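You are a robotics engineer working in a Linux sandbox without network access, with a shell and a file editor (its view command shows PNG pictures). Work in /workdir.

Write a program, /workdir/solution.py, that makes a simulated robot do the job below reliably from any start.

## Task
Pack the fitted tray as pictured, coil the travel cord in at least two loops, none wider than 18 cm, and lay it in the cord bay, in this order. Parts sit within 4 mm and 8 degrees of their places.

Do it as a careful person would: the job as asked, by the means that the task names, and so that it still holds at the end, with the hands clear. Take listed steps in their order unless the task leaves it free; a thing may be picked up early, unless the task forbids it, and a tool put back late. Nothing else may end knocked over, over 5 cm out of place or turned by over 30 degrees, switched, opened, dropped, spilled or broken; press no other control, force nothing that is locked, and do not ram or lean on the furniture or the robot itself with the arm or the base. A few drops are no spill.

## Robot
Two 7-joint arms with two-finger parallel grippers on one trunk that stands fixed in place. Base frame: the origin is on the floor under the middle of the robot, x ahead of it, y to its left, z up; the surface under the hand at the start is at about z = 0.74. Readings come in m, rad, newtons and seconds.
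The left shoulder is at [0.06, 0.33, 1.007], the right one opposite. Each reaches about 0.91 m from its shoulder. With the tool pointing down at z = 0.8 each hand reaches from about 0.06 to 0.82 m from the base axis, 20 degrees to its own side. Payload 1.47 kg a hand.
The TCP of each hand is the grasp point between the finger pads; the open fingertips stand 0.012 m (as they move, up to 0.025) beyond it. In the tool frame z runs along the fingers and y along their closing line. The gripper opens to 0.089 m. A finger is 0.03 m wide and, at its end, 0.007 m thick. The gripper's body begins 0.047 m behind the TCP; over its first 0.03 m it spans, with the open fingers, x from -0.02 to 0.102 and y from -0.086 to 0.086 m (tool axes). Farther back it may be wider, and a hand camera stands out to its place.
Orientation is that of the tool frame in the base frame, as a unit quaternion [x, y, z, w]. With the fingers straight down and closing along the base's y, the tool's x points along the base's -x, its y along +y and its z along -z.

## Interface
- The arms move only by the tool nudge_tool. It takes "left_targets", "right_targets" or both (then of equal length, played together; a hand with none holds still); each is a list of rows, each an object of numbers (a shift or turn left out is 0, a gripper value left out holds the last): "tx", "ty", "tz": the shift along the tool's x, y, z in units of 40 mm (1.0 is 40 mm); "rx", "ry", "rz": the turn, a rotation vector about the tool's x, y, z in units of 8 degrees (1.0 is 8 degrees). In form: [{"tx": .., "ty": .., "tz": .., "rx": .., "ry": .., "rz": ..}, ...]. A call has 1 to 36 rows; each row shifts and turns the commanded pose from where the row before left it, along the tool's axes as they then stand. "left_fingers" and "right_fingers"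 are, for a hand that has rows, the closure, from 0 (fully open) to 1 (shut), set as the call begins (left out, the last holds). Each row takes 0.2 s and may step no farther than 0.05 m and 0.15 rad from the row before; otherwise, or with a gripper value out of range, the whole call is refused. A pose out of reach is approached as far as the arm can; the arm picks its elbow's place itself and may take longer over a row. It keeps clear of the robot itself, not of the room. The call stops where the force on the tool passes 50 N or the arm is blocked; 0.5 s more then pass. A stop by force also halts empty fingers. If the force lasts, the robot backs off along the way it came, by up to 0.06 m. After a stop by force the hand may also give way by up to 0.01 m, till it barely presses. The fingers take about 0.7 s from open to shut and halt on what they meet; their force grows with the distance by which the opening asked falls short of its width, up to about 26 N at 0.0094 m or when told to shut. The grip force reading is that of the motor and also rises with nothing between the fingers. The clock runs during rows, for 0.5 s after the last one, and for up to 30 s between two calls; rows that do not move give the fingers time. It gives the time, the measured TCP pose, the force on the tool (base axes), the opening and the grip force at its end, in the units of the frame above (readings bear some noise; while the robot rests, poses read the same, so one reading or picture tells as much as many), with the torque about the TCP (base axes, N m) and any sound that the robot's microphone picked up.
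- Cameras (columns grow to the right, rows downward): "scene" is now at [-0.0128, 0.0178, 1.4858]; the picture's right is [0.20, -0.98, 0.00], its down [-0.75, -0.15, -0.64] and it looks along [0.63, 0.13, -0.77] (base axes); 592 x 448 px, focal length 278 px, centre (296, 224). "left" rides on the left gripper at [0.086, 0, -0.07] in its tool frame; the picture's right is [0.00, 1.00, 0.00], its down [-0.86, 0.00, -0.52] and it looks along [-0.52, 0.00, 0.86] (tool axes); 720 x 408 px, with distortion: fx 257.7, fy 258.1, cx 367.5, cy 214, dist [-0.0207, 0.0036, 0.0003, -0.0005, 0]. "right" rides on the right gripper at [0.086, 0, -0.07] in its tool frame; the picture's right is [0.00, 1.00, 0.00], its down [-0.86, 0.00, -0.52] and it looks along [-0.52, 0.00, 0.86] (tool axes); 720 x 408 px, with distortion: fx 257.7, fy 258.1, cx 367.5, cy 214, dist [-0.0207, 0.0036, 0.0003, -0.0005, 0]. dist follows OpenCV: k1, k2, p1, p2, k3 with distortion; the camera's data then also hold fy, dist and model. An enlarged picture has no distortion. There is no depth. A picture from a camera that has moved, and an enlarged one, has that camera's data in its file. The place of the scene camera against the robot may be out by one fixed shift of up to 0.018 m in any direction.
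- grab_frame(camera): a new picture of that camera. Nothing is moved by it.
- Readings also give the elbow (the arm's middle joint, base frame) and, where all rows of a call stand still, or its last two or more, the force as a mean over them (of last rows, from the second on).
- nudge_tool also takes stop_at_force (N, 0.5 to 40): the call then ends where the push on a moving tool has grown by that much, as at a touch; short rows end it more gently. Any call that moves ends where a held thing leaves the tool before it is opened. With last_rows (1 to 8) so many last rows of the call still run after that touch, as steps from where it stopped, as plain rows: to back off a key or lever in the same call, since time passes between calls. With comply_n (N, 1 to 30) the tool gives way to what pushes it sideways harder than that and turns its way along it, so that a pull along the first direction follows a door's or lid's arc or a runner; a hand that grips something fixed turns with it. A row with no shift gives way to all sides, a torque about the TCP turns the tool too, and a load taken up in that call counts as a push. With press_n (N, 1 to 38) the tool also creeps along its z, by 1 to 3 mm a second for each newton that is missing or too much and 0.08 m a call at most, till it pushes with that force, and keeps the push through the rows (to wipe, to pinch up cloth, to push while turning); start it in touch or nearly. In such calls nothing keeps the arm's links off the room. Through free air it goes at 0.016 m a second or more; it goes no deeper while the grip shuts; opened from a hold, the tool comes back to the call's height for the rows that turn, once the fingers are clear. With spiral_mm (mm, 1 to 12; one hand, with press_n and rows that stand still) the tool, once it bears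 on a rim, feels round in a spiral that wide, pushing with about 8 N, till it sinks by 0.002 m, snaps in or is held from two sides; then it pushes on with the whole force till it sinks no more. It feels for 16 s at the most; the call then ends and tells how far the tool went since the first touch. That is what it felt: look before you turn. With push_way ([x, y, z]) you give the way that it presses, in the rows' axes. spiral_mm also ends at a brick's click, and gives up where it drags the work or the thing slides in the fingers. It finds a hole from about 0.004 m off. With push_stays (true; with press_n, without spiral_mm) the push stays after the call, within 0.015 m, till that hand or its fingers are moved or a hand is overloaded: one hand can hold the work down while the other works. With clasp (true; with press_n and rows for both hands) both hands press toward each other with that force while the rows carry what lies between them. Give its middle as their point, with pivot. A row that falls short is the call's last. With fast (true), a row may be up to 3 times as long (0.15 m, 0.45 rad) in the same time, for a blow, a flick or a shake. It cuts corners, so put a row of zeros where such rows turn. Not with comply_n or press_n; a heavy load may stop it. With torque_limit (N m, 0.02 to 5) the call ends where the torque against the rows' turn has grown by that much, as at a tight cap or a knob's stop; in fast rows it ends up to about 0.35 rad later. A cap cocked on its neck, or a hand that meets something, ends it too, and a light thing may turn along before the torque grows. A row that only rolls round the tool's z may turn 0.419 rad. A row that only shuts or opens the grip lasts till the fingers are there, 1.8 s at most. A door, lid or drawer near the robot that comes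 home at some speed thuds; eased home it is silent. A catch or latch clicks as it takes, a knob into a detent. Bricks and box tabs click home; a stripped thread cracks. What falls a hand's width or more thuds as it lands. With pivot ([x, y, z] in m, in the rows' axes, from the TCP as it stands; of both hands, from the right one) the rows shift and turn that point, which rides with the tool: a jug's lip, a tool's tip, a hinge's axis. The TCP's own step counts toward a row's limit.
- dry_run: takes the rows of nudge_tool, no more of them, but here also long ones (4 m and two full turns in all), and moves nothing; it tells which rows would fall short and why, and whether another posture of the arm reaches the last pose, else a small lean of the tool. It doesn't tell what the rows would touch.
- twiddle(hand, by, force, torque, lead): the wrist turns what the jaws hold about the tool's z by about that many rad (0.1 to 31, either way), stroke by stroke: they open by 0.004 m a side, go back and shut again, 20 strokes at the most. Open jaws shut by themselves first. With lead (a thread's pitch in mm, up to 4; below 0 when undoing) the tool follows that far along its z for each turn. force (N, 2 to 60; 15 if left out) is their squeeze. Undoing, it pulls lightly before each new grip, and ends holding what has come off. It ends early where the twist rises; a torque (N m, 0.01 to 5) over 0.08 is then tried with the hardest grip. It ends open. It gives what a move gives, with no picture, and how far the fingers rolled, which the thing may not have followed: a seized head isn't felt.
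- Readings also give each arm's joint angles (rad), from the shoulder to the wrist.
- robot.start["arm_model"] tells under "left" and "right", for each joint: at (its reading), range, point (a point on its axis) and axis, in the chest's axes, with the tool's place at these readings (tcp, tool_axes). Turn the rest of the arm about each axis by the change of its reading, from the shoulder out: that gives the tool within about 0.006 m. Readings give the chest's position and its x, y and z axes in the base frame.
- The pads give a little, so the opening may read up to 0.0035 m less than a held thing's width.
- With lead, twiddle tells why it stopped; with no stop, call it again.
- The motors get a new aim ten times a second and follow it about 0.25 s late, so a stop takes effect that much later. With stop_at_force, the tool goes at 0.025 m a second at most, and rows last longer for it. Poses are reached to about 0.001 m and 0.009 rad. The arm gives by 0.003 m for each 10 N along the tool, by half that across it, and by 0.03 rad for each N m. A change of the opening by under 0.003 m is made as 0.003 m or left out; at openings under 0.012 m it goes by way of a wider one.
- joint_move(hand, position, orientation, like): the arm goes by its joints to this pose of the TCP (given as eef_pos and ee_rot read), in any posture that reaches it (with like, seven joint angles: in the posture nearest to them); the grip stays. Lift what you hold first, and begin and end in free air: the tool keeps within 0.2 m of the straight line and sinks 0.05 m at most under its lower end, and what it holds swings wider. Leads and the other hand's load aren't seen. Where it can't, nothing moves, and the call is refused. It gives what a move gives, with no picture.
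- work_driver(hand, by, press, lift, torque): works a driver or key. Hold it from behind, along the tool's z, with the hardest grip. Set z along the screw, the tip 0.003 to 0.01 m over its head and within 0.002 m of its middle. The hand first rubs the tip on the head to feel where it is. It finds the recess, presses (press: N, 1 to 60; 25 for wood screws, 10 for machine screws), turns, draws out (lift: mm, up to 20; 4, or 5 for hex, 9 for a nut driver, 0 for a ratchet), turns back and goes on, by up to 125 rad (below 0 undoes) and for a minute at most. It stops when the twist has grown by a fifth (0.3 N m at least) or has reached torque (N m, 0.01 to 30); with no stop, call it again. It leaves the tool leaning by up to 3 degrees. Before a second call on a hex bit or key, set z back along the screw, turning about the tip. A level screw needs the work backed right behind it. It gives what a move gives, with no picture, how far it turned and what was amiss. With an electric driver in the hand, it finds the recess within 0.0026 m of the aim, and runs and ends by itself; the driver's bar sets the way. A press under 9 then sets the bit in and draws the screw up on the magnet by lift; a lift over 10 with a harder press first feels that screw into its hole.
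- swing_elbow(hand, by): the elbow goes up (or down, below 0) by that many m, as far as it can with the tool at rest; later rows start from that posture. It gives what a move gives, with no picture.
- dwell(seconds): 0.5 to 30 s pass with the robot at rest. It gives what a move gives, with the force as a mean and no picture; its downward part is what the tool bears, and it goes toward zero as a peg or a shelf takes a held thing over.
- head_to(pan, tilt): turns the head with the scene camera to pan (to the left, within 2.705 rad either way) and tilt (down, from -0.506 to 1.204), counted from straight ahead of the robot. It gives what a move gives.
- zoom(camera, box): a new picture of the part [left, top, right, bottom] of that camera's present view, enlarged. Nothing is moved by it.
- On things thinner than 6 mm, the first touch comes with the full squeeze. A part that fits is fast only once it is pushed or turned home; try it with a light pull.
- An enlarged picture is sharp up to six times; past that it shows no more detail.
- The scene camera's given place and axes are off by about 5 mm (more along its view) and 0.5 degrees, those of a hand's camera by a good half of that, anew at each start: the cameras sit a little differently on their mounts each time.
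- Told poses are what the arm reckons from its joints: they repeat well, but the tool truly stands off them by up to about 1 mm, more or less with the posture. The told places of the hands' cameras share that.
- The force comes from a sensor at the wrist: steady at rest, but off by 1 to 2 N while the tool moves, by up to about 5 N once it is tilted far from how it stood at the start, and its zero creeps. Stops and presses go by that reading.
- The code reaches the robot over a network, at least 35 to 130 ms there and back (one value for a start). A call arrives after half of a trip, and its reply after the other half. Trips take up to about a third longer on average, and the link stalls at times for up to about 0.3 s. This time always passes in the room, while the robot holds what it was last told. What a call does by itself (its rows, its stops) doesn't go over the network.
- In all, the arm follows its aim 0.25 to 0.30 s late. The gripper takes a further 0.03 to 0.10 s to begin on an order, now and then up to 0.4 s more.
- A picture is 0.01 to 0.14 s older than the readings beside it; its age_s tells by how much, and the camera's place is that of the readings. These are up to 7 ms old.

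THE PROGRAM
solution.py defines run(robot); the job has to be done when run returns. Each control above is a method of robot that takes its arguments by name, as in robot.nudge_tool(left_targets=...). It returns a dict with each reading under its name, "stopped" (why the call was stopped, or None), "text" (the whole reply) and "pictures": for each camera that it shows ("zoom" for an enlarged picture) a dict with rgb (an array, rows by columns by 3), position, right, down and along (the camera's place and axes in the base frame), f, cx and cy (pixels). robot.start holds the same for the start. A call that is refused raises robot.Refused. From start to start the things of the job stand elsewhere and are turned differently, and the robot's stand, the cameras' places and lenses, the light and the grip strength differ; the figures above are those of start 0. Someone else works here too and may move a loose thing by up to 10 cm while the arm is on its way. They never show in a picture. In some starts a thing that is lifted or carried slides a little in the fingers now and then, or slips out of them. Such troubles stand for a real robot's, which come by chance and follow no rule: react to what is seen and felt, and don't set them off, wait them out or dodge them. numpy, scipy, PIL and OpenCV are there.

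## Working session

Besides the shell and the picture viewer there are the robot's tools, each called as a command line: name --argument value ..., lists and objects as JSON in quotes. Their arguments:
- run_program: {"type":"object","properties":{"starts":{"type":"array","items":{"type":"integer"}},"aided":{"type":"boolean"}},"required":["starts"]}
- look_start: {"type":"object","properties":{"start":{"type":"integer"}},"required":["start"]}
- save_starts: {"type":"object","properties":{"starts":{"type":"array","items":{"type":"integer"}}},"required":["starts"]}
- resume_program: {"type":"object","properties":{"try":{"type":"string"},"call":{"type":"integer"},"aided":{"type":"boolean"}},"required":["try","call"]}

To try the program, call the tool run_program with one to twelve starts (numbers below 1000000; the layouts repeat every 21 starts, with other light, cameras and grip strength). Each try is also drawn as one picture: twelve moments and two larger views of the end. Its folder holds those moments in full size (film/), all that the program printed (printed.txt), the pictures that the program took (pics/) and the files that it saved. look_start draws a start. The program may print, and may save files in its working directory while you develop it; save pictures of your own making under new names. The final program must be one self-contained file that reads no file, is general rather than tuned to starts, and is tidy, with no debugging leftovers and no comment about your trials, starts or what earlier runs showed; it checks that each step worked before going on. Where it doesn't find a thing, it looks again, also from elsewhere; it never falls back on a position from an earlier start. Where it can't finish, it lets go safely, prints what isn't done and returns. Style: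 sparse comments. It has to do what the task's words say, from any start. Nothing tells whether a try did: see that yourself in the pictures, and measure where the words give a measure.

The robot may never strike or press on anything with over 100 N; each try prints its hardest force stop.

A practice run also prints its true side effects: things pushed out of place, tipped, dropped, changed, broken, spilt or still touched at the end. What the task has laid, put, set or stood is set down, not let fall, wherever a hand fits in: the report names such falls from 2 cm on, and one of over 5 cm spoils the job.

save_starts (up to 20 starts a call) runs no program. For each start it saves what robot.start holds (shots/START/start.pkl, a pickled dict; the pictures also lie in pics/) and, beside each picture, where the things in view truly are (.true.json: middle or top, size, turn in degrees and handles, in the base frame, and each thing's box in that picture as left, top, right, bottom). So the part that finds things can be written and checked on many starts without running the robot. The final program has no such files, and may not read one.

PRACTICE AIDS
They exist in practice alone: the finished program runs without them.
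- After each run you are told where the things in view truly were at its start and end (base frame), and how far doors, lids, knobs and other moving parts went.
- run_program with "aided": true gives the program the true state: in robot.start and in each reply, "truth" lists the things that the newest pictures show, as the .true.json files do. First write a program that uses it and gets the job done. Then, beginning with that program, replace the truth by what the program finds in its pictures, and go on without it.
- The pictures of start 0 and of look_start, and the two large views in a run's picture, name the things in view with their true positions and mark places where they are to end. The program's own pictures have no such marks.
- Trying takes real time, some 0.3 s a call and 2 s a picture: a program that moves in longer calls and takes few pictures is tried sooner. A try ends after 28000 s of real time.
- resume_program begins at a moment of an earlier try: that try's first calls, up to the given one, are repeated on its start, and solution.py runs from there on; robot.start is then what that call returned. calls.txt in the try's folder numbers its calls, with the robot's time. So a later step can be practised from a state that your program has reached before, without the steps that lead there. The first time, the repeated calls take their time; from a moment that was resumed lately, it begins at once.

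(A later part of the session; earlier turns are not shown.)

```bash
cd /workdir; cat dev/src/62_coil.py; wc -l dev/src/*
```

```text
# ---------------------------------------------------------------- coiling the cord

# The cord is springy, so no twist may stay in it. Its plug is first led round to lie across it; this ring is pinched
# shut and turned once more round, which makes the second loop. Both loops are then carried into the bay together.
# Keys of a stroke: x, y in the tray's frame, z, then the heading, bank and pitch of the cord in the grip.
STRETCH = vec((-0.225, -0.66, 1.0, -80), (-0.175, -0.61, 0.90, -60), (-0.005, -0.45, 0.80, 10), (0.055, -0.40, 0.79, 40))
AROUND = vec((0.095, -0.36, 0.80, 60), (0.055, -0.23, 0.82, 130), (-0.065, -0.17, 0.83, 200), (-0.145, -0.2, 0.81, 245),
             (-0.23, -0.2, 0.795, 250), (-0.347, -0.232, 0.785, 244))
RAISED = vec(-0.205, -0.30, 0.88, -85)
ROUND_AGAIN = vec((-0.2, -0.35, 0.91, 75), (-0.125, -0.35, 0.83, 80), (-0.138, -0.276, 0.825, 112), (-0.176, -0.21, 0.825, 142),
                  (-0.22, -0.16, 0.82, 168), (-0.25, -0.125, 0.81, 185), (-0.25, -0.125, 0.79, 185))
MEETING = vec(-0.22, -0.075)  # the ring is set down on the cord's first stretch within 3 cm of here
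OVER_WALL = vec((-0.205, -0.09, 0.84, 205, 15, 15), (-0.18, -0.095, 0.895, 215, 14, 28), (-0.15, -0.10, 0.922, 240, 14, 32),
                (-0.12, -0.10, 0.93, 280, 14, 38), (-0.085, -0.10, 0.928, 320, 10, 38), (-0.072, -0.11, 0.905, 337, 5, 30),
                (-0.072, -0.12, 0.86, 337, 5, 18))
SWEEP = vec((-0.075, -0.11, 0.9, 337, 10, 30), (-0.08, -0.095, 0.93, 330, 25, 38), (-0.04, -0.08, 0.935, 337, 28, 35),
            (-0.05, -0.1, 0.91, 337, 15, 28))
INTO_BAY = vec((-0.072, -0.14, 0.815, 338, 0, 8), (-0.073, -0.147, 0.777, 339, 0, 0))
BAY_RIM = resample(vec((-0.124, -0.01, RIM), (-0.124, -0.187, RIM), (0.046, -0.187, RIM), (0.046, -0.01, RIM)), 0.002)
OVER_BAY = [((-0.04, -0.16, 0.27), (-0.04, -0.17), 90), ((-0.14, -0.15, 0.27), (-0.05, -0.17), 90),
            ((0.03, -0.15, 0.27), (-0.04, -0.17), 90), ((-0.07, -0.1, 0.27), (-0.12, -0.1), 0)]
LEAD, PINCH_AT, TAIL = 0.19, 0.627, 0.064  # from the dryer to the first and to the second loop, and from that to the plug
SPRING = 0.008  # by which the tail draws back when it is let go
WATCH = ((-0.16, 0.18, 0.195), (-0.17, -0.07, 0.04), 75)
PLUG_GRIP = TABLE + 0.026
STACKED = 0.0053  # the opening at which the strands lie one above the other, so that each is clamped
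FIRM = 17
WORKING = ((0.012, 0), (0.014, 0.2), (0.014, -0.2), (0.02, 0.3), (0.02, -0.3))  # openings and turns that settle the strands
WRIST_PLAY = 160
TABLE_EDGE = -0.41
OVER_CORD = [((-0.205, -0.36, 0.38), (-0.205, -0.36), 90), ((-0.005, -0.16, 0.38), (-0.105, -0.13), 90),
             ((-0.275, -0.16, 0.38), (-0.205, -0.11), 90), ((-0.175, -0.01, 0.38), (-0.175, 0.02), 90)]
Crossing = collections.namedtuple("Crossing", "first tail point heading angle")
Rider = collections.namedtuple("Rider", "point heading opening outside lift")  # what lies on a wall, and how it is taken


def crossing(cord):
    """Where the cord's end lies across it, or None."""
    fine = resample(cord, 0.002)
    s, angle = np.linspace(0, CORD_LENGTH, len(fine)), headings(fine)
    apart = np.linalg.norm(fine[:, None, :2] - fine[:, :2], axis=2)
    apart[(s[:, None] > s - 0.25) | (s < 0.8) | (s[:, None] < 0.35)] = 1
    i, j = np.unravel_index(apart.argmin(), apart.shape)
    between = angle[i] - angle[j] + 360
    if apart[i, j] < 0.004 and 10 < between < 130:
        return Crossing(s[i], CORD_LENGTH - s[j], (fine[i] + fine[j]) / 2, angle[i] - between / 2, between)
    return None


def with_plug(cord):
    return np.r_[cord, cord[-1] + np.outer(range(1, 7), cord[-1] - cord[-2])]


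def leaned(hand, p, R):
    """The same attitude, tipped outward as far as the arm needs to reach the point."""
    way, angle = outward(hand, p), np.radians(np.arange(0, 45, 0.5))
    far, high = (p - hand.chain.shoulder) @ way, p[2] - hand.chain.shoulder[2]
    wrist = np.hypot(far - 0.247 * np.sin(angle) - 0.076 * np.cos(angle), high + 0.247 * np.cos(angle) - 0.076 * np.sin(angle))
    more = angle[(wrist < 0.638).argmax()] - np.arcsin(R[:, 2] @ way)
    return turn(max(more, 0) * np.clip((far - 0.55) / 0.07, 0, 1) * np.cross(way, UP)) @ R


class Coiler(Packer):
    """Coils the cord with the right hand; back tells whether the tool's x points back along the cord."""

    wound = None  # the plug's heading with all the turns that it has been given
    left_at = None  # where the cord's end was last let go

    def pose(self, key, back):
        p, (course, bank, pitch) = from_tray(self.room.tray, key[:3]), np.radians(np.r_[key, 0, 0][3:6])
        R = Rot.from_euler("ZYX", [self.room.tray[2] + course, -pitch, bank]).as_matrix()
        R = leaned(self.right, p, R @ aim(np.pi * back))
        return p - 0.022 * (R[:, 2] + UP), R

    def key(self, point, course):
        return np.r_[to_tray(self.room.tray, point), course - np.degrees(self.room.tray[2])]

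    def stroke(self, keys, back=True, wound=360):
        """Carry the cord through the keys; the plug is wound by so much more than the cord in the grip."""
        hand, keys, poses = self.right, [np.r_[key, 0, 0][:6] for key in keys], []
        for a, b in zip(keys, keys[1:]):
            n = int(max(np.linalg.norm(b[:3] - a[:3]) / 0.022, np.linalg.norm(b[3:] - a[3:]) / 7)) + 1
            poses += [(self.pose(key, back), key[3]) for key in np.linspace(a, b, n + 1)[1:]]
        stop = hand.follow([pose for pose, _ in poses])
        log("stroke", stop, keys[-1][:4], (hand.p - poses[-1][0][0]) * 1000, np.degrees(np.linalg.norm(rotvec(hand.R.T @ poses[-1][0][1]))).round(1), hand.read("joint angles").round(2), hand.gap)  #D
        self.wound = wound + min(poses, key=lambda entry: np.linalg.norm(entry[0][0] - hand.p))[1]
        self.left_at = hand.p
        if hand.gap < 0.0025:
            raise Trouble("the cord slipped out of the fingers")
        if stop:
            raise Trouble(f"the hand with the cord was {stop}")

    def line(self, views, search=LOOSE, length=CORD_LENGTH, hidden=None):
        """Trace the cord; hidden holds, for each view, the pieces of what stands before it."""
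        dryer, brush = self.room.parts["dryer"], placed("brush", self.place("brush"))
        root = moved(dryer, vec(0.054, 0, 0) + 0.136 * HANDLE_WAY)
        maps = [cord_evidence(view, search, [*brush, *pieces]) for view, pieces in zip(views, hidden or [[]] * len(views))]
        return trace_cord(views, maps, root, dryer[:3, :3] @ HANDLE_WAY, self.room.tray, search, length)

    def trace(self):
        """The cord's line and the plug's pose."""
        self.right.fingers(0)
        views = self.tour(self.right, self.room.tray, OVER_CORD)
        cord, _ = self.line(views)
        plug = self.find_plug(cord[-1], views)
        if self.wound is None:
            followed = np.linalg.norm(cord[-1] - plug[:3, 3]) < 0.08
            self.wound = headings(cord if followed else np.array([cord[0], plug[:3, 3]]))[-1]
        log("trace", _.mean().round(2), _.min().round(2), "end", to_tray(self.room.tray, cord[-1]), headings(cord)[-1].round(), self.course(plug).round(), *[np.array([x]).ravel() for x in crossing(cord) or ()]); np.save(f"trace_{TAG[0]}.npy", cord)  #D
        return cord, plug

    def find_plug(self, near, views=None):
        """Look for the plug near a point, then all over the table; what is seen from afar is checked from close by."""
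        def among(spots, views):
            at = to_tray(self.room.tray, spots)[:, :2]
            spots = spots[(at[:, 0] > TABLE_EDGE) & (~self.room.on_tray(spots) | (np.abs(at - BAY[:2]) < BAY_HALF).all(1))]
            if not len(spots):
                raise Trouble("the plug cannot lie there")
            return find("plug", views, spots)

        def around(point, reach, views=None):
            spots = point * [1, 1, 0] + box_points(*[np.arange(-reach, reach, 0.004)] * 2, [TABLE])
            spots[self.room.on_tray(spots), 2] = FLOOR
            return among(spots, views or self.tour(self.right, point, ROUND, 0.3))

        def anywhere(views):
            return around(among(self.spots(views), views)[0][:3, 3], 0.03)

        looks = [(lambda: around(near, 0.06, views), 0.45), (lambda: anywhere(views), 0.29)] if views else []
        looks += [(lambda at=at, reach=reach: around(at, reach), 0.29) for at, reach in ((near, 0.06), (self.left_at, 0.13)) if at is not None]
        looks += [(lambda stops=stops: anywhere(self.tour(self.right, self.room.tray, stops)), 0.29) for stops in (OVER_CORD, RIGHT_SIDE, FRONT)]
        for look, enough in looks:
            with contextlib.suppress(Trouble):
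                plug, score = look()
                log("plug at" if score > enough else "plug?", to_tray(self.room.tray, plug[:3, 3]), np.degrees(heading(plug[:3, 0])).round(), round(score, 2))  #D
                if score > enough:
                    return plug
        raise Trouble("the plug is nowhere to be seen")

    def course(self, plug):
        return self.wound + np.degrees(wrap(heading(plug[:3, 0]) - np.radians(self.wound)))

    def take_plug(self, plug, back):
        """Grip the plug; gives the key of the grip."""
        hand, gap = self.right, 0.038 if self.room.on_tray(plug[:3, 3]) else 0.05
        for height in (HOVER, 0):
            key = self.key(vec(*(plug[:3, 3] - 0.006 * plug[:3, 0])[:2], plug[2, 3] + 0.017), self.course(plug))
            p, R = self.pose(key, back)
            if height:
                self.go(hand, p + height * UP, R)
                hand.fingers(gap)
                fit, score = best_fit("plug", [plug], [hand.look(plug[:3, 3], 0.16)], vec(0.004, 0.004, 0, 0, 0, 0.1), (5, 3, 2, 1.5))
                log("plug", (fit - plug)[:3, 3] * 1000, round(score, 2))  #D
                if score < 0.25:
                    raise Trouble("the plug has been moved")
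                plug = fit
        if Relief(stamp(np.zeros_like(self.room.seen), self.room.tray_pieces())).hand(p, R, gap, 0) < -0.002:
            raise Trouble("the plug lies too near a wall of the tray")
        hand.move(p + 0.025 * UP, R)
        hand.move(p, R, stop_at_force=6)
        if hand.p[2] > p[2] + 0.007 or not 0.015 < hand.fingers(0) < 0.036:
            self.release(hand, gap)
            raise Trouble("the grip on the plug is wrong")
        return key

    def lead(self, plug, keys, back):
        """Take the plug through the keys and set it down under the last."""
        hand = self.right
        first = self.take_plug(plug, back)
        last = vec(*keys[-1][:2], PLUG_GRIP + 0.0005, keys[-1][3])
        self.stroke([first, first + vec(0, 0, 0.025, 0), *keys, last + vec(0, 0, 0.012, 0)], back, 0)
        if hand.gap < 0.012:
            raise Trouble("the plug slid through the fingers")
        hand.move(*self.pose(last, back), step=0.002, stop_at_force=3)
        for gap in (0.029, 0.033, 0.04, 0.05, 0.065):
            hand.fingers(gap)
        hand.move(hand.p + 0.025 * UP, step=0.004)
        hand.move(hand.p + 0.05 * UP)
        hand.fingers(0)

    def straight_course(self, point):
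        """The heading of the cord at which the wrist is in the middle of its range."""
        return np.degrees(heading(point - self.right.chain.shoulder)) + 9

    def unwind(self):
        """Turn the plug back, grip by grip, till the cord has no loops; gives the plug's pose."""
        for _ in range(5):
            TAG[0] = f"a{NCALL[0]}"  #D
            _, plug = self.trace()
            course = self.course(plug)
            turned = course - self.straight_course(plug[:3, 3])
            if abs(turned) < WRIST_PLAY:
                return plug
            way, half_turns = np.sign(turned), np.ceil((abs(turned) - WRIST_PLAY) / 180)
            spot = vec(-0.2, -0.42, 0.82)
            end = way * max(way * self.straight_course(from_tray(self.room.tray, spot)) + 180 * half_turns - WRIST_PLAY, 0)
            log("unwind", course, half_turns, end)  #D
            above = self.key(vec(*plug[:2, 3], 0.92), course)
            self.lead(plug, [above, vec(-0.22, -0.55, 0.97, (course + 3 * end) / 4), vec(*spot, end)], half_turns % 2)
        raise Trouble("the cord stays twisted")

    def make_loop(self):
        """Lay the cord's end across it; gives the crossing."""
        self.lead(self.unwind(), STRETCH, False)
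        TAG[0] = "b"  #D
        self.lead(self.find_plug(from_tray(self.room.tray, STRETCH[-1, :3])), AROUND, True)
        for slack in (0.0095, 0.0095, 0.012, 0.018):
            TAG[0] = f"c{slack}"  #D
            cord, plug = self.trace()
            cross = crossing(cord)
            if cross and abs(cross.tail - TAIL) < slack and abs(cross.first - PINCH_AT) < slack + 0.004:
                return cross
            if np.linalg.norm(cord[-1] - plug[:3, 3]) > 0.08 or headings(cord)[-1] < 150:
                break
            shift = (cord[round(PINCH_AT / CORD_STEP)] - cord[round((CORD_LENGTH - TAIL - SPRING) / CORD_STEP)]) * [1, 1, 0]
            log("shift", shift)  #D
            self.lead(plug, [self.key(plug[:3, 3] - 0.006 * plug[:3, 0] + shift + 0.035 * UP, self.course(plug))], True)
        raise Trouble("the cord does not stay in a loop")

    def clamp(self):
        """Shut the fingers, and again in case they have halted before they squeeze; tells whether they are firm."""
        hand, force = self.right, 0
        for again in range(4):
            if again:
                hand.fingers(0.004)
            if hand.fingers(0) < 0.0025:
                raise Trouble("the fingers missed the cord")
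            before, force = force, hand.read("gripper_force")
            log("pinch", hand.gap, force, again)  #D
            if force < before + 2:
                break
        return force > FIRM

    def gather(self, p, R, patience):
        """Find the table with the open fingers and shut them along it toward p; work strands that lie side by side."""
        hand, above = self.right, self.right.p
        for wider in (min(hand.gap + 0.018, FULL_GAP), None):
            hand.move(vec(*above[:2], TABLE + tip_depth(hand.gap) - 0.004), R, step=0.001, stop_at_force=3)
            ground = hand.p[2] - tip_depth(hand.gap)
            log("touch", round(ground, 4))  #D
            if wider is None or ground < TABLE + 0.0032:
                break
            hand.move(hand.p + 0.006 * UP)
            hand.fingers(wider)
        for gap in [*np.arange(hand.gap - 0.01, 0.011, -0.01), 0]:
            hand.move(vec(*p[:2], ground + tip_depth(max(gap, 0.005)) + 0.0002), R, right_fingers=1 - gap / FULL_GAP)
        p = hand.p
        for worked, (gap, twist) in enumerate(3 * WORKING):
            if self.clamp() and (hand.gap < STACKED or worked >= patience):
                return
            hand.move(p, yawed(twist) @ R, right_fingers=1 - gap / FULL_GAP)
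        self.clamp()

    def pinch(self, cross):
        """Grip both strands at the crossing, with the wrist flipped so that it can turn on afterwards."""
        hand = self.right
        key = self.key(vec(*cross.point[:2], TABLE + tip_depth(0.005)), cross.heading)
        p, R = self.pose(key, True)
        for height, swivel in ((0.16, 0.35), (0.22, 0.2), (0.13, 0.5), (0.27, 0.35)):
            q, _ = hand.chain.inverse(p + height * UP, R @ yawed(np.pi))
            q[0, 4:6] = 2.9, -q[0, 5]
            with contextlib.suppress(Trouble):
                hand.jump(p + height * UP, R, hand.chain.inverse(p + height * UP, R, q, 100, swivel)[0][0])
                break
        else:
            raise Trouble("the wrist cannot be flipped")
        hand.fingers(0.072)
        hand.move(p + 0.003 * UP, R)
        self.gather(p, R, 10)
        return key

    def swap_wrist(self, p, R):
        """Go over to the wrist's usual posture in small steps, the TCP on a straight line."""
        hand = self.right
        start, angles, q = hand.p, hand.read("joint angles"), hand.chain.inverse(p, R)[0][0]
        for u in np.linspace(0, 1, 11)[1:]:
            step = angles + u * (q - angles)
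            for _ in range(10):
                tcp, tool, points, axes = hand.chain.forward(step)
                step[[0, 1, 3]] += np.linalg.solve(np.cross(axes[0], tcp[0] - points[0])[[0, 1, 3]].T, start + u * (p - start) - tcp[0])
            hand.jump(tcp[0], tool[0], step)

    def stand_by(self):
        centre, (eye, target, facing) = vec(*self.room.tray[:2], TABLE), WATCH
        self.travel(self.left, *viewpoint(centre + eye, centre + target, np.radians(facing)))

    def watch(self, length):
        """The first stretch of the cord, seen from both hands."""
        hand, middle = self.right, from_tray(self.room.tray, vec(-0.16, -0.06, 0.77))
        self.stand_by()
        in_the_way = [hand.p + piece @ hand.R.T for piece in hand_pieces(hand.gap)]
        return self.line([self.left.look(middle, 0.3), hand.look()], LIFTED, length, [in_the_way, []])[0]

    def lead_round(self, key):
        """Lead the pinched ring round to the cord's first stretch."""
        self.stroke([key, key + vec(0, 0, 0.04, 0), RAISED])
        self.swap_wrist(*self.pose(ROUND_AGAIN[0], True))
        self.stand_by()
        TAG[0] = "w"  #D
        self.stroke(ROUND_AGAIN)
        return ROUND_AGAIN[-1]

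    def black_spots(self, z):
        """Where the right hand sees the cord, if it lies at this height: offsets along and across the fingers."""
        hand = self.right
        view = hand.look()
        ground = view.on_plane(np.argwhere(cord_evidence(view, COILED, []) > 0.75)[:, ::-1].astype(float), z) - hand.p
        return ground @ unit(hand.R[:, 0] * [1, 1, 0]), ground @ unit(hand.R[:, 1] * [1, 1, 0])

    def straddle(self):
        """Bring the open fingers to either side of the strands below, short of the loops' far side."""
        hand = self.right
        along, across = self.black_spots(TABLE + 0.003)
        below = (np.abs(along) < 0.013) & (np.abs(across + 0.008) < 0.041)
        outer = across[below].min(initial=-0.026) - 0.01
        inner = across[below & (along < -0.002)].max(initial=0.003) + 0.009
        log("straddle", round(outer, 3), round(inner, 3))  #D
        hand.move(hand.p + (outer + inner) / 2 * hand.R[:, 1], right_fingers=max(1 - (inner - outer) / FULL_GAP, 0))
        hand.look()  #D

    def regrip(self, key):
        """Set the ring down on the cord's first stretch and grip them together; gives the key reached."""
        hand, course = self.right, ROUND_AGAIN[-1, 3]
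        inward = yawed(np.radians(course))[:, 1]
        for z in (0.785, 0.777):
            cord = self.watch(LEAD + 0.01)
            last, key = key, self.key(vec(*cord[round(LEAD / CORD_STEP), :2], z) - 0.018 * inward, course)
            log("lower", key * [1000, 1000, 1000, 1], ((cord[16::3] - hand.p) @ hand.R * 1000).round().astype(int).tolist())  #D
            if np.abs(key[:2] - MEETING).max() > 0.03:
                key[:2] = MEETING
            self.stroke([last, key])
        for u in (0.2, 0.4, 0.7, 1):
            p, R = self.pose(key + u * vec(*0.016 * inward, 12), True)
            hand.move(p, R, right_fingers=1 - 0.054 * u / FULL_GAP)
        hand.move(p + 0.007 * R[:, 1], R, right_fingers=1 - 0.068 / FULL_GAP)
        key += vec(*0.016 * inward, 12)
        self.straddle()
        self.gather(p, R, 2)
        key[2] = hand.p[2]
        raised = vec(*(key[:2] + [0.012, -0.008]), 0.80, 200, 15)
        self.stroke([key, raised])
        return raised

    def holds_lead(self):
        """Whether the cord's first stretch is seen to rise with the fingers."""
        end = self.watch(LEAD - 0.04)[-1]
        log("lead", (end - self.right.p) @ self.right.R * 1000, round(end[2] - TABLE, 3), self.right.gap, NCALL[0])  #D
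        return end[2] > TABLE + 0.03

    def let_go(self, gaps):
        """Open step by step and rise, till the fingers shut on nothing."""
        hand = self.right
        for gap in gaps:
            hand.fingers(gap)
        for gap in (max(hand.gap, 0.034), 0.075):
            hand.move(hand.p + 0.03 * UP, step=0.004)
            if gap < 0.05: hand.look()  #D
            hand.fingers(gap)
        for _ in range(3):
            hand.move(hand.p + 0.04 * UP)
            if hand.fingers(0) < 0.002:
                return
            log("TROUBLE still held", hand.gap)  #D
            hand.fingers(FULL_GAP)
        raise Trouble("the cord clings to the fingers")

    def strays(self):
        """Whether a strand hangs on the outer side of the fingers."""
        along, across = self.black_spots(RIM)
        log("strays", ((across < -0.03) & (np.hypot(along, across) < 0.16)).sum())  #D
        return ((across < -0.03) & (np.hypot(along, across) < 0.16)).sum() > 120

    def stow(self, key):
        """Carry the coil into the bay, or back again if a loop stays outside; tells if it is in."""
        self.park(self.left)
        keys = [key, *OVER_WALL]
        for _ in range(3):
            self.stroke(keys)
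            if not self.strays():
                self.stroke([OVER_WALL[-1], *INTO_BAY])
                self.right.look()  #D
                self.let_go((0.012, 0.018, 0.026))
                return True
            keys = [OVER_WALL[-1], *SWEEP, OVER_WALL[-1]]
        self.stroke([*OVER_WALL[::-1], key])
        return False

    def inspect_coil(self):
        """The cord's line, the views that show it, and whether it is clearly seen in two loops."""
        for shift in (0, vec(0.012, 0.02, 0)):
            views = self.tour(self.right, self.room.tray + shift, OVER_BAY, 0.4)
            self.refit_tray(views)
            cord, support = self.line(views, COILED)
            turns = np.ptp(headings(cord)[[0, -1]]) / 360
            log("coiled?", support.mean().round(2), support.min().round(2), "turns", turns.round(2), np.array(loop_widths(cord)), "z", cord[:, 2].mean().round(3), cord[20:, 2].max().round(3), to_tray(self.room.tray, cord[-1]), "out", self.overhang(cord).max().round(4), self.overhang(cord).argmax()); np.save(f"trace_{TAG[0]}.npy", cord)  #D
            if support.mean() > 0.72 and support.min() > 0.2 and turns > 2:
                return cord, views, True
        return cord, views, False

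    def overhang(self, cord):
        """How far each point of the cord stands out of the bay, which is open toward the dryer's handle."""
        at = to_tray(self.room.tray, cord)[:, :2]
        out = np.abs(at - BAY[:2]) - BAY_HALF
        out[(at[:, 0] < -0.06) & (at[:, 1] > BAY[1]), 1] = 0
        return out.max(1)

    def riding(self, cord, views):
        """What lies on the bay's walls, or None."""
        out, course, line = self.overhang(cord), headings(cord), with_plug(cord)
        out[(cord[:, 2] < RIM + 0.001) & (out < 0.009)] = 0
        if out.max() > 0.0025:
            grips = cord * [1, 1, 0] + (RIM + tip_depth(0.026)) * UP, yawed(np.radians(course)) @ aim()
            i = (out * (0.1 + (self.room.relief().above(*grips, hand_points(0.026)[0], 0) > -0.002))).argmax()
            outside = (np.abs(np.arange(len(line)) - i) < 10) & (self.overhang(line) > 0)
            return Rider(cord[i], course[i], 0.026, line[outside], 0.02 if outside[len(cord):].any() else 0.004)
        rim = from_tray(self.room.tray, BAY_RIM)
        under = gaussian_filter1d(covered(views, rim).astype(float), 3)
        if under.max() > 0.4:
            point, course = rim[under.argmax()], headings(rim)[under.argmax()]
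            plug = np.linalg.norm((line[-4] - point)[:2]) < 0.04
            inward = (0.009 if plug else 0.002) * yawed(np.radians(course))[:, 1]
            return Rider(point + inward, course, 0.05 if plug else 0.026, [point + inward], 0.004)
        return None

    def on_floor(self, p, R, way, slants):
        """The pose under p with the fingertips near the bay's floor, slanted that way as far as there is room."""
        hand, (fingers, body) = self.right, hand_points(0.005)
        for slant in np.radians([*slants, -90]):
            Q = turn(max(slant - np.arcsin(R[:, 2] @ way), 0) * np.cross(way, UP)) @ R
            q = vec(*(p + tip_depth(0.005) * (R - Q)[:, 2])[:2], FLOOR + 0.004 - (fingers @ Q[2]).min())
            if hand.chain.inverse(q + HOVER * UP, Q)[1][0] < 0.001 and self.room.relief().above(q, Q, body, 0.008) > 0.004:
                break
        return q, Q

    def tuck(self, rider, slants):
        """Take a strand or the plug off the bay's wall, inward and down; a slanted pad does not lift it again."""
        hand, straight = self.right, self.straight_course(rider.point)
        key = self.key(vec(*rider.point[:2], RIM), straight + wrap(rider.heading - straight, 180))
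        p, R = self.pose(key, False)
        key[2] += RIM + 0.001 - (p + hand_points(0.01)[0] @ R.T)[:, 2].min()
        p, R = self.pose(key, False)
        self.go(hand, p + HOVER * UP, R)
        hand.fingers(rider.opening)
        hand.move(p + 0.015 * UP, R)
        hand.move(p, R, stop_at_force=4)
        width = hand.fingers(0)
        log("tuck", key, rider.opening, rider.lift, len(rider.outside), (hand.p - p) * 1000, hand.gap)  #D
        outside, room = to_tray(self.room.tray, np.array(rider.outside))[:, :2] - BAY[:2], BAY_HALF - 0.014 - width / 2
        key[:2] += (-room - outside).max(0, initial=0) + (room - outside).min(0, initial=0)
        hand.follow([(hand.p + rider.lift * UP, R), self.pose(key + vec(0, 0, rider.lift, 0), False)], step=0.006)
        way = unit((p - hand.p) * [1, 1, 0])
        p, R = self.on_floor(hand.p, hand.R, way, slants if width < 0.012 and way[0] > 0.7 else ())
        hand.move(p + (RIM - FLOOR) * UP, R, step=0.003)
        hand.move(p, R, step=0.002, stop_at_force=3)
        log("slant", round(np.degrees(np.arcsin(hand.R[:, 2] @ way))), way, key, round(1000 * ((hand.p + hand_points(0.005)[0] @ hand.R.T)[:, 2].min() - FLOOR), 1), hand.gap); hand.look()  #D
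        self.let_go([max(width + 0.006, 0.013)])

    def draw_in(self, cord):
        """Hook the loops from within with the shut fingers, and draw them to the bay's left side."""
        hand, tray = self.right, self.room.tray
        line = to_tray(tray, with_plug(cord))[len(cord) // 7:, :2]
        spots = BAY[:2] + box_points(np.arange(-0.04, 0.03, 0.004), np.arange(-0.064, 0, 0.004), [0])[:, :2]
        rays = line - spots[:, None]
        turns = np.ptp(np.unwrap(heading(rays))[:, [0, -1]], axis=1) / (2 * np.pi)
        room = np.linalg.norm(rays * (0.6, 1), axis=2).min(1).clip(max=0.02)
        start = spots[(room + 0.01 * turns - 0.3 * np.linalg.norm(spots - spots.mean(0), axis=1)).argmax()]
        end = BAY[:2] + (np.clip(BAY[0] - np.ptp(line[:, 0]) / 2 - line[:, 0].min(), -0.015, 0.015), 0.064)
        R = self.pose(vec(*np.maximum(start, end), FLOOR + tip_depth(0), 0), False)[1]
        tip = hand_points(0)[0] @ R.T
        p = from_tray(tray, vec(*start, FLOOR - tip[:, 2].min())) - tip_depth(0) * R[:, 2] * [1, 1, 0]
        self.go(hand, p + HOVER * UP, R)
        hand.move(p + 0.015 * UP, R)
        hand.move(p - 0.004 * UP, R, step=0.001, stop_at_force=2.5)
        p, shift = hand.p + 0.0012 * UP, yawed(tray[2]) @ vec(*(end - start), 0)
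        hand.follow([(p, R), (p + shift, R), (p + shift - 0.02 * unit(shift), R)], step=0.005, stop_at_force=5)
        log("draw", start, end, round(p[2] - FLOOR + tip[:, 2].min(), 4))  #D
        hand.move(hand.p + HOVER * UP, step=0.01)

    def tidy_coil(self):
        """Check the coil, and put right what stands out."""
        slants = ()
        for tries_left in range(9, -1, -1):
            TAG[0] = f"z{9 - tries_left}"  #D
            cord, views, coiled = self.inspect_coil()
            rider, fair = self.riding(cord, views), coiled and max(loop_widths(cord), default=1) < 0.178
            if fair and rider is None:
                return
            if not tries_left or not coiled and tries_left < 6:
                raise Trouble("a strand still lies on the bay's wall" if fair else "the cord is not seen in two small loops")
            if rider is None or tries_left % 3 == 0 and (not fair or self.overhang(cord).max() > 0.015):
                self.draw_in(cord)
            else:
                self.tuck(rider, slants)
                slants = (36, 28, 20)

    def drop_cord(self):
        """Set down what the right hand may still hold, and bring its wrist back to the usual posture."""
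        hand = self.right
        if 0.0025 < hand.gap < 0.036 and hand.read("gripper_force") > 3:
            hand.move(vec(*hand.p[:2], PLUG_GRIP), step=0.005, stop_at_force=3)
            self.let_go((hand.gap + 0.008, hand.gap + 0.02))
        if abs(hand.read("joint angles")[4]) > 1.5:
            p, R = self.pose(ROUND_AGAIN[0], True)
            hand.move(vec(*hand.p[:2], p[2]))
            self.swap_wrist(p, R)

    def make_ring(self):
        """Make a ring and lead it round, afresh if need be; gives the key reached."""
        for _ in range(4):
            try:
                return self.lead_round(self.pinch(self.make_loop()))
            except Trouble as trouble:
                print(trouble)
                log("TROUBLE", trouble, NCALL[0])  #D
                self.drop_cord()
        raise Trouble("the cord could not be coiled")

    def coil(self):
        for _ in range(2):
            key = self.make_ring()
            for _ in range(6):
                key = self.regrip(key)
                if self.holds_lead() and self.stow(key):
                    return self.tidy_coil()
            self.drop_cord()
        raise Trouble("the fingers do not get the cord's first stretch")
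    66 dev/src/00_head.py
   150 dev/src/10_arm.py
    89 dev/src/20_view.py
    43 dev/src/30_fit.py
   112 dev/src/35_tray.py
   109 dev/src/40_parts.py
   229 dev/src/45_find.py
   118 dev/src/50_room.py
    84 dev/src/55_move.py
   190 dev/src/57_look.py
   364 dev/src/58_pack.py
    83 dev/src/60_trace.py
   526 dev/src/62_coil.py
    29 dev/src/90_main.py
  2192 total
```

```bash
cd /workdir; cat dev/src/90_main.py; grep -n "def slid" -A40 dev/src/45_find.py; grep -n "def confirm" -A60 dev/src/45_find.py; cat dev/t_raw.py dev/t_b1.py dev/ed.py
```

```text
# ---------------------------------------------------------------- the job

def withdraw(bench):
    """Set down whatever a hand still holds, and take both hands clear."""
    for hand in bench.hands:
        try:
            if hand.gap > 0.0025 and hand.read("gripper_force") > 15:
                hand.move(vec(*hand.p[:2], PLUG_GRIP), step=0.005, stop_at_force=4)
                bench.release(hand, hand.gap + OPENING)
            bench.park(hand)
        except Trouble as trouble:
            print(trouble)


def run(robot):
    bench, done = Coiler(robot), []
    try:
        bench.survey()
        for name in ORDER:
            bench.pack(name)
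            done.append(name)
        bench.coil()
        done.append("cord")
        bench.check_parts([name for name in ORDER if name != "spray"])
        print("The tray is packed and the cord is coiled in its bay.")
    except Trouble as trouble:
        print(f"Stopped because {trouble}. Not done:", ", ".join(n for n in [*ORDER, "cord"] if n not in done) or "the last check")
    finally:
        withdraw(bench)
182:def slid(T, views, above):
183-    """The best pose of the brush if it has slid along itself and may lean on one end, and its score."""
184-    about = frame(moved(T, MIDDLES["brush"]), T[:3, :3])
185-    starts = [T @ frame(vec(along, 0, 0), np.eye(3)) @ hinged(MIDDLES["brush"], vec(0, -lean * np.sign(along), 0))
186-              for along in (-0.016, -0.008, 0.008, 0.016, 0.024) for lean in (0, 0.1, 0.2)]
187-    return best_fit("brush", starts, views, vec(0.004, 0.004, 0.004, 0, 0.08, 0.1), (5, 3, 2, 1.5, 1.5), about=about, above=above)
188-
189-
190-def by_slot(name, T, views):
191-    """The standing nozzle's outline tells little of its turn; the dark slot of its mouth does."""
192-    if name != "nozzle" or fallen(T):
193-        return T
194-    twists, shifts = np.radians(np.arange(-20, 20.1, 0.5)), box_points(*[np.arange(-5, 6) / 1000] * 2, [0.054])
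195-    x = np.linspace(-0.019, 0.019, 14)
196-    lines = [np.c_[x, side * width * np.sqrt(1 - (x / 0.03) ** 2), 0 * x] for width in (0.003, 0.0064) for side in (-1, 1)]
197-    points = moved(T, (np.concatenate(lines) @ yawed(-twists))[:, None] + shifts[:, None])
198-    contrast = np.zeros(len(twists))
199-    for view in views:
200-        shade = sample(np.log(masked(view).mean(2) + 6), view.project(points)).reshape(*points.shape[:2], 2, -1)
201-        if np.isfinite(shade).mean() > 0.9:
202-            slot, rim = np.moveaxis(np.minimum(shade, np.nanmedian(shade)), 2, 0)
203-            contrast += np.nanmax((rim - slot).mean(2), 1, initial=0)
204-    log("slot", np.degrees(twists[contrast.argmax()]).round(1), contrast.max().round(2), len(views))  #D
205-    if contrast.max() < 0.15:
206-        return T
207-    return fit_shape(name, T @ frame(0, yawed(twists[contrast.argmax()])), views, vec(0.002, 0.002, 0, 0, 0, 0), (2, 1.5), above=RING_TOP)[0]
208-
209-
210-def blemish(T, height, views):
211-    """How uneven a part's end face at this height looks; a middling value if no view faces it."""
212-    face = box_points(*[np.arange(-11, 12) / 1000] * 2, [height])
213-    face, rates = moved(T, face[np.hypot(face[:, 0], face[:, 1]) < 0.0115]), []
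214-    for view in views:
215-        grey = sample(masked(view), view.project(face)).mean(1)
216-        if unit(view.p - face[0]) @ T[:3, 2] * (1 if height else -1) > 0.35 and np.isfinite(grey).all():
217-            rates.append(1 - np.divide(*np.percentile(grey, [3, 90])))
218-    return np.mean(rates) if rates else 0.3
219-
220-
221-def right_way_up(name, T, views):
222-    """The adapter and the cap have the same outline either way up; their holes tell the ends apart."""
from lib import *
import json,glob
class Rb: start=fakestart()
def raw(run):
    fs=sorted(glob.glob(f'/workdir/runs/{run}/pics/*.png'),key=lambda f:int(f.split('/')[-1].split('_')[0]))
    b=Coiler(Rb)
    def view(i,hand,gap=0.0):
        p=json.load(open(fs[i][:-3]+'json')); p['rgb']=cv2.imread(fs[i])[...,::-1].copy()
        told=turn(rotvec(np.array([p['right'],p['down'],p['along']]).T))
        v=View(p,np.array(p['position'])-told@CAMERA_AXES.T@CAMERA_AT,gap,hand.mount,hand.tint); v.raw=p; return v
    nl=1+len(LEFT_TRAY)+len(LEFT_SIDE); n=nl+len(RIGHT_TRAY)+len(RIGHT_SIDE)
    hands=[b.left]*nl+[b.right]*(n-nl); vs=[view(i+3,h,FULL_GAP) for i,h in enumerate(hands)]
    tray=fit_tray(vs[:1],spot_tray(vs[0]))[0]
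    b.room.tray,share=fit_tray(vs,tray,hands=hands)
    for h in b.hands: h.tint=table_tint([v for v,o in zip(vs,hands) if o is h],b.room.tray)
    print(run,b.room.tray,share,len(fs))
    return b,view
from t_raw import *
def probe(b,vs,T,label):
    b.room.parts['brush']=T
    t=time.time()
    above = RING_TOP if np.linalg.norm((T - b.place('brush'))[:2, 3]) < 0.01 else 0
    starts = [frame(shift, np.eye(3)) @ T for shift in np.r_[[vec(0, 0, 0)], box_points((-0.003, 0.003), (-0.003, 0.003), [0])]]
    fit, score = best_fit('brush', starts, vs, vec(0.004, 0.004, 0, 0, 0, 0.1), (4, 2.5, 1.5, 1.5), above=above)
    print(label,'flat',(np.linalg.solve(T,fit))[:3,3]*1000,round(score,2),round(likeness('brush',fit,vs),2))
    starts=[T@frame(vec(s,0,0),np.eye(3))@hinged(vec(-.073*np.sign(a),0,.0155),vec(0,-a,0)) for s,a in ((0,0),(.008,.12),(.016,.12),(.024,.12),(-.008,-.08),(-.016,-.08))]
    for S in starts:
        fit,score=best_fit('brush',[S],vs,vec(.004,.004,.004,0,.08,.1),(5,3,2,1.5,1.5),about=frame(moved(T,MIDDLES['brush']),T[:3,:3]),above=above)
        L=np.linalg.solve(T,fit); print('    ',(moved(L,MIDDLES['brush'])-MIDDLES['brush'])*1000,np.degrees(rotvec(L[:3,:3])).round(1),round(score,2),round(likeness('brush',fit,vs),2))
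b,view=raw('066_start74')
print(MIDDLES['brush'],RING_TOP,[ (p.min(0),p.max(0)) for p in SHAPES['brush']])
vs=[view(i,b.right) for i in (130,131)]+[view(i,b.left,.04) for i in (132,133,134)]
b.refit_tray(vs); probe(b,vs,b.place('brush'),'end')
vs=[view(i,b.right,.024) for i in (88,89)]
probe(b,vs,frame(from_tray(b.room.tray,BAY),yawed(-np.pi/2)),'bay')
b,view=raw('066_start72')
vs=[view(i,b.right) for i in (-5,-4)]+[view(i,b.left,.04) for i in (-3,-2,-1)]
b.refit_tray(vs); probe(b,vs,b.place('brush'),'end')
class Ed:
    def __init__(s,f): s.f='/workdir/dev/src/'+f; s.s=open(s.f).read()
    def rep(s,a,b):
        assert s.s.count(a)==1,(s.s.count(a),a); s.s=s.s.replace(a,b); return s
    def between(s,a,b,new):
        i=s.s.index(a); j=s.s.index(b,i) if b else len(s.s); s.s=s.s[:i]+new+s.s[j:]; return s
    def save(s): open(s.f,'w').write(s.s)
```

```bash
cd /workdir; grep -n "def confirm" -A48 dev/src/57_look.py; grep -n "def check_parts" -A40 dev/src/58_pack.py; grep -n "def pack" -A50 dev/src/58_pack.py; cat dev/t_c1.py
```

```text
105:    def confirm(self, name, views):
106-        """Fit a part anew near where it was last seen."""
107-        if name not in self.room.parts:
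108-            return False
109-        T = self.room.parts[name]
110-        spread = vec(0.004, 0.004, 0, 0, 0, 0.1 * (name in PERIODS or fallen(T)))
111-        above = RING_TOP if np.linalg.norm((T - self.place(name))[:2, 3]) < 0.01 else 0
112-        starts = [frame(shift, np.eye(3)) @ T for shift in np.r_[[vec(0, 0, 0)], box_points((-0.003, 0.003), (-0.003, 0.003), [0])]]
113-        fit, score = best_fit(name, starts, views, spread, (4, 2.5, 1.5, 1.5), above=above)
114-        if name == "brush" and len(views) > 1:
115-            fit, score = max((fit, score), slid(fit, views, above), key=lambda other: other[1] + 0.1 * (other[0] is fit))
116-        colour = likeness(name, fit, views)
117-        log("confirm", name, (fit - T)[:3, 3] * 1000, round(np.degrees(rotvec(fit[:3, :3] @ T[:3, :3].T)[2]), 1), round(colour, 2), round(score / (colour + 1e-9), 2))  #D
118-        there = colour > 0.2 and score > 0.55 * colour
119-        if there:
120-            self.room.parts[name] = by_slot(name, fit, views)
121-        return there
122-
123-    def place(self, name):
124-        """The pose in which a part belongs."""
125-        x, y, z, yaw = PLACES[name]
126-        T = frame(from_tray(self.room.tray, vec(x, y, TABLE + z)), yawed(self.room.tray[2] + np.radians(yaw)))
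127-        if name == "cap" and "spray" in self.room.parts:
128-            T[:2, 3] = self.room.parts["spray"][:2, 3]
129-        return T
130-
131-    def refit_tray(self, views):
132-        """Follow the tray, and what lies in it, if it has been pushed."""
133-        room, hidden = self.room, self.others(None)
134-        tray, share = room.tray, 0
135-        for shift in np.r_[[vec(0, 0, 0)], box_points((-0.004, 0.004), (-0.004, 0.004), [0])]:
136-            if share < 0.8:
137-                tray, share = max((tray, share), fit_tray(views, room.tray + shift, hidden, reaches=(3.9, 3, 2, 1.5)), key=lambda fit: fit[1])
138-        if share < 0.5:
139-            view, tray = self.overlook_tray()
140-            tray, share = fit_tray([view, *views, *self.tour(self.left, tray, LEFT_TRAY)], tray, hidden)
141-        log("refit tray", (tray - room.tray) * 1000, round(share, 2))  #D
142-        if share > 0.5:
143-            change = frame(vec(*tray[:2], 0), yawed(tray[2] - room.tray[2])) @ frame(-vec(*room.tray[:2], 0), np.eye(3))
144-            if np.abs(tray - room.tray)[:2].max() > 0.0025:
145-                room.parts = {name: change @ T if room.on_tray(T[:3, 3]) else T for name, T in room.parts.items()}
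146-            room.tray = tray
147-
148-    def beside_tray(self, points):
149-        return to_tray(self.room.tray, points)[..., 1] < -TRAY_HALF[1]
150-
151-    def review_loose(self):
152-        """Look again at everything to the right of the tray."""
153-        room = self.room
356:    def check_parts(self, names):
357-        """Look the packed parts over, and put right what has shifted."""
358-        views = self.tour(self.right, self.room.tray, RIGHT_TRAY) + self.tour(self.left, self.room.tray, LEFT_TRAY)
359-        self.refit_tray(views)
360-        for name in names:
361-            if not (self.confirm(name, views) and self.seated(name)):
362-                self.pack(name)
363-
364-
338:    def pack(self, name):
339-        trailing = name == "dryer" and len(self.detour)
340-        for _ in range(12):
341-            try:
342-                T = self.locate(name)
343-                if self.seated(name):
344-                    if not (trailing and self.traps_cord()):
345-                        return
346-                    print("the cord runs under the dryer")
347-                    self.detour = DRYER_DETOUR[-1:] - (0, 0.06, 0)
348-                plan = self.plan(name, T)
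349-                log("plan", name, plan.hand.side, round(plan.cost, 2), "tilt", round(np.degrees(np.arccos(-0.9999 * (T @ plan.grip)[2, 2]))), "spin", round(np.degrees(plan.twist)), plan.goal[:3, 3], NCALL[0])  #D
350-                self.transfer(name, plan)
351-            except Trouble as trouble:
352-                print(trouble)
353-                log("TROUBLE", trouble, NCALL[0])  #D
354-        raise Trouble(f"the {name} is not in its place")
355-
356-    def check_parts(self, names):
357-        """Look the packed parts over, and put right what has shifted."""
358-        views = self.tour(self.right, self.room.tray, RIGHT_TRAY) + self.tour(self.left, self.room.tray, LEFT_TRAY)
359-        self.refit_tray(views)
360-        for name in names:
361-            if not (self.confirm(name, views) and self.seated(name)):
362-                self.pack(name)
363-
364-
from t_raw import *
b,view=raw('066_start71'); ims=[]; out=[]
for i in (110,114,146):
    vs=[view(j,b.right) for j in range(i,i+4)]
    b.refit_tray(vs); b.room.parts['dryer']=b.place('dryer')
    cord,sup=b.line(vs,COILED)
    print(i,sup.mean(),sup.min(),np.ptp(headings(cord)[[0,-1]])/360,loop_widths(cord),b.overhang(cord).max(),b.overhang(cord).argmax(),b.riding(cord,vs))
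    ims+=[dots(vs[0],cord),dots(vs[3],cord)]; out.append(to_tray(b.room.tray,cord))
np.save('/tmp/c71.npy',out)
mont(ims,2,size=800)
```

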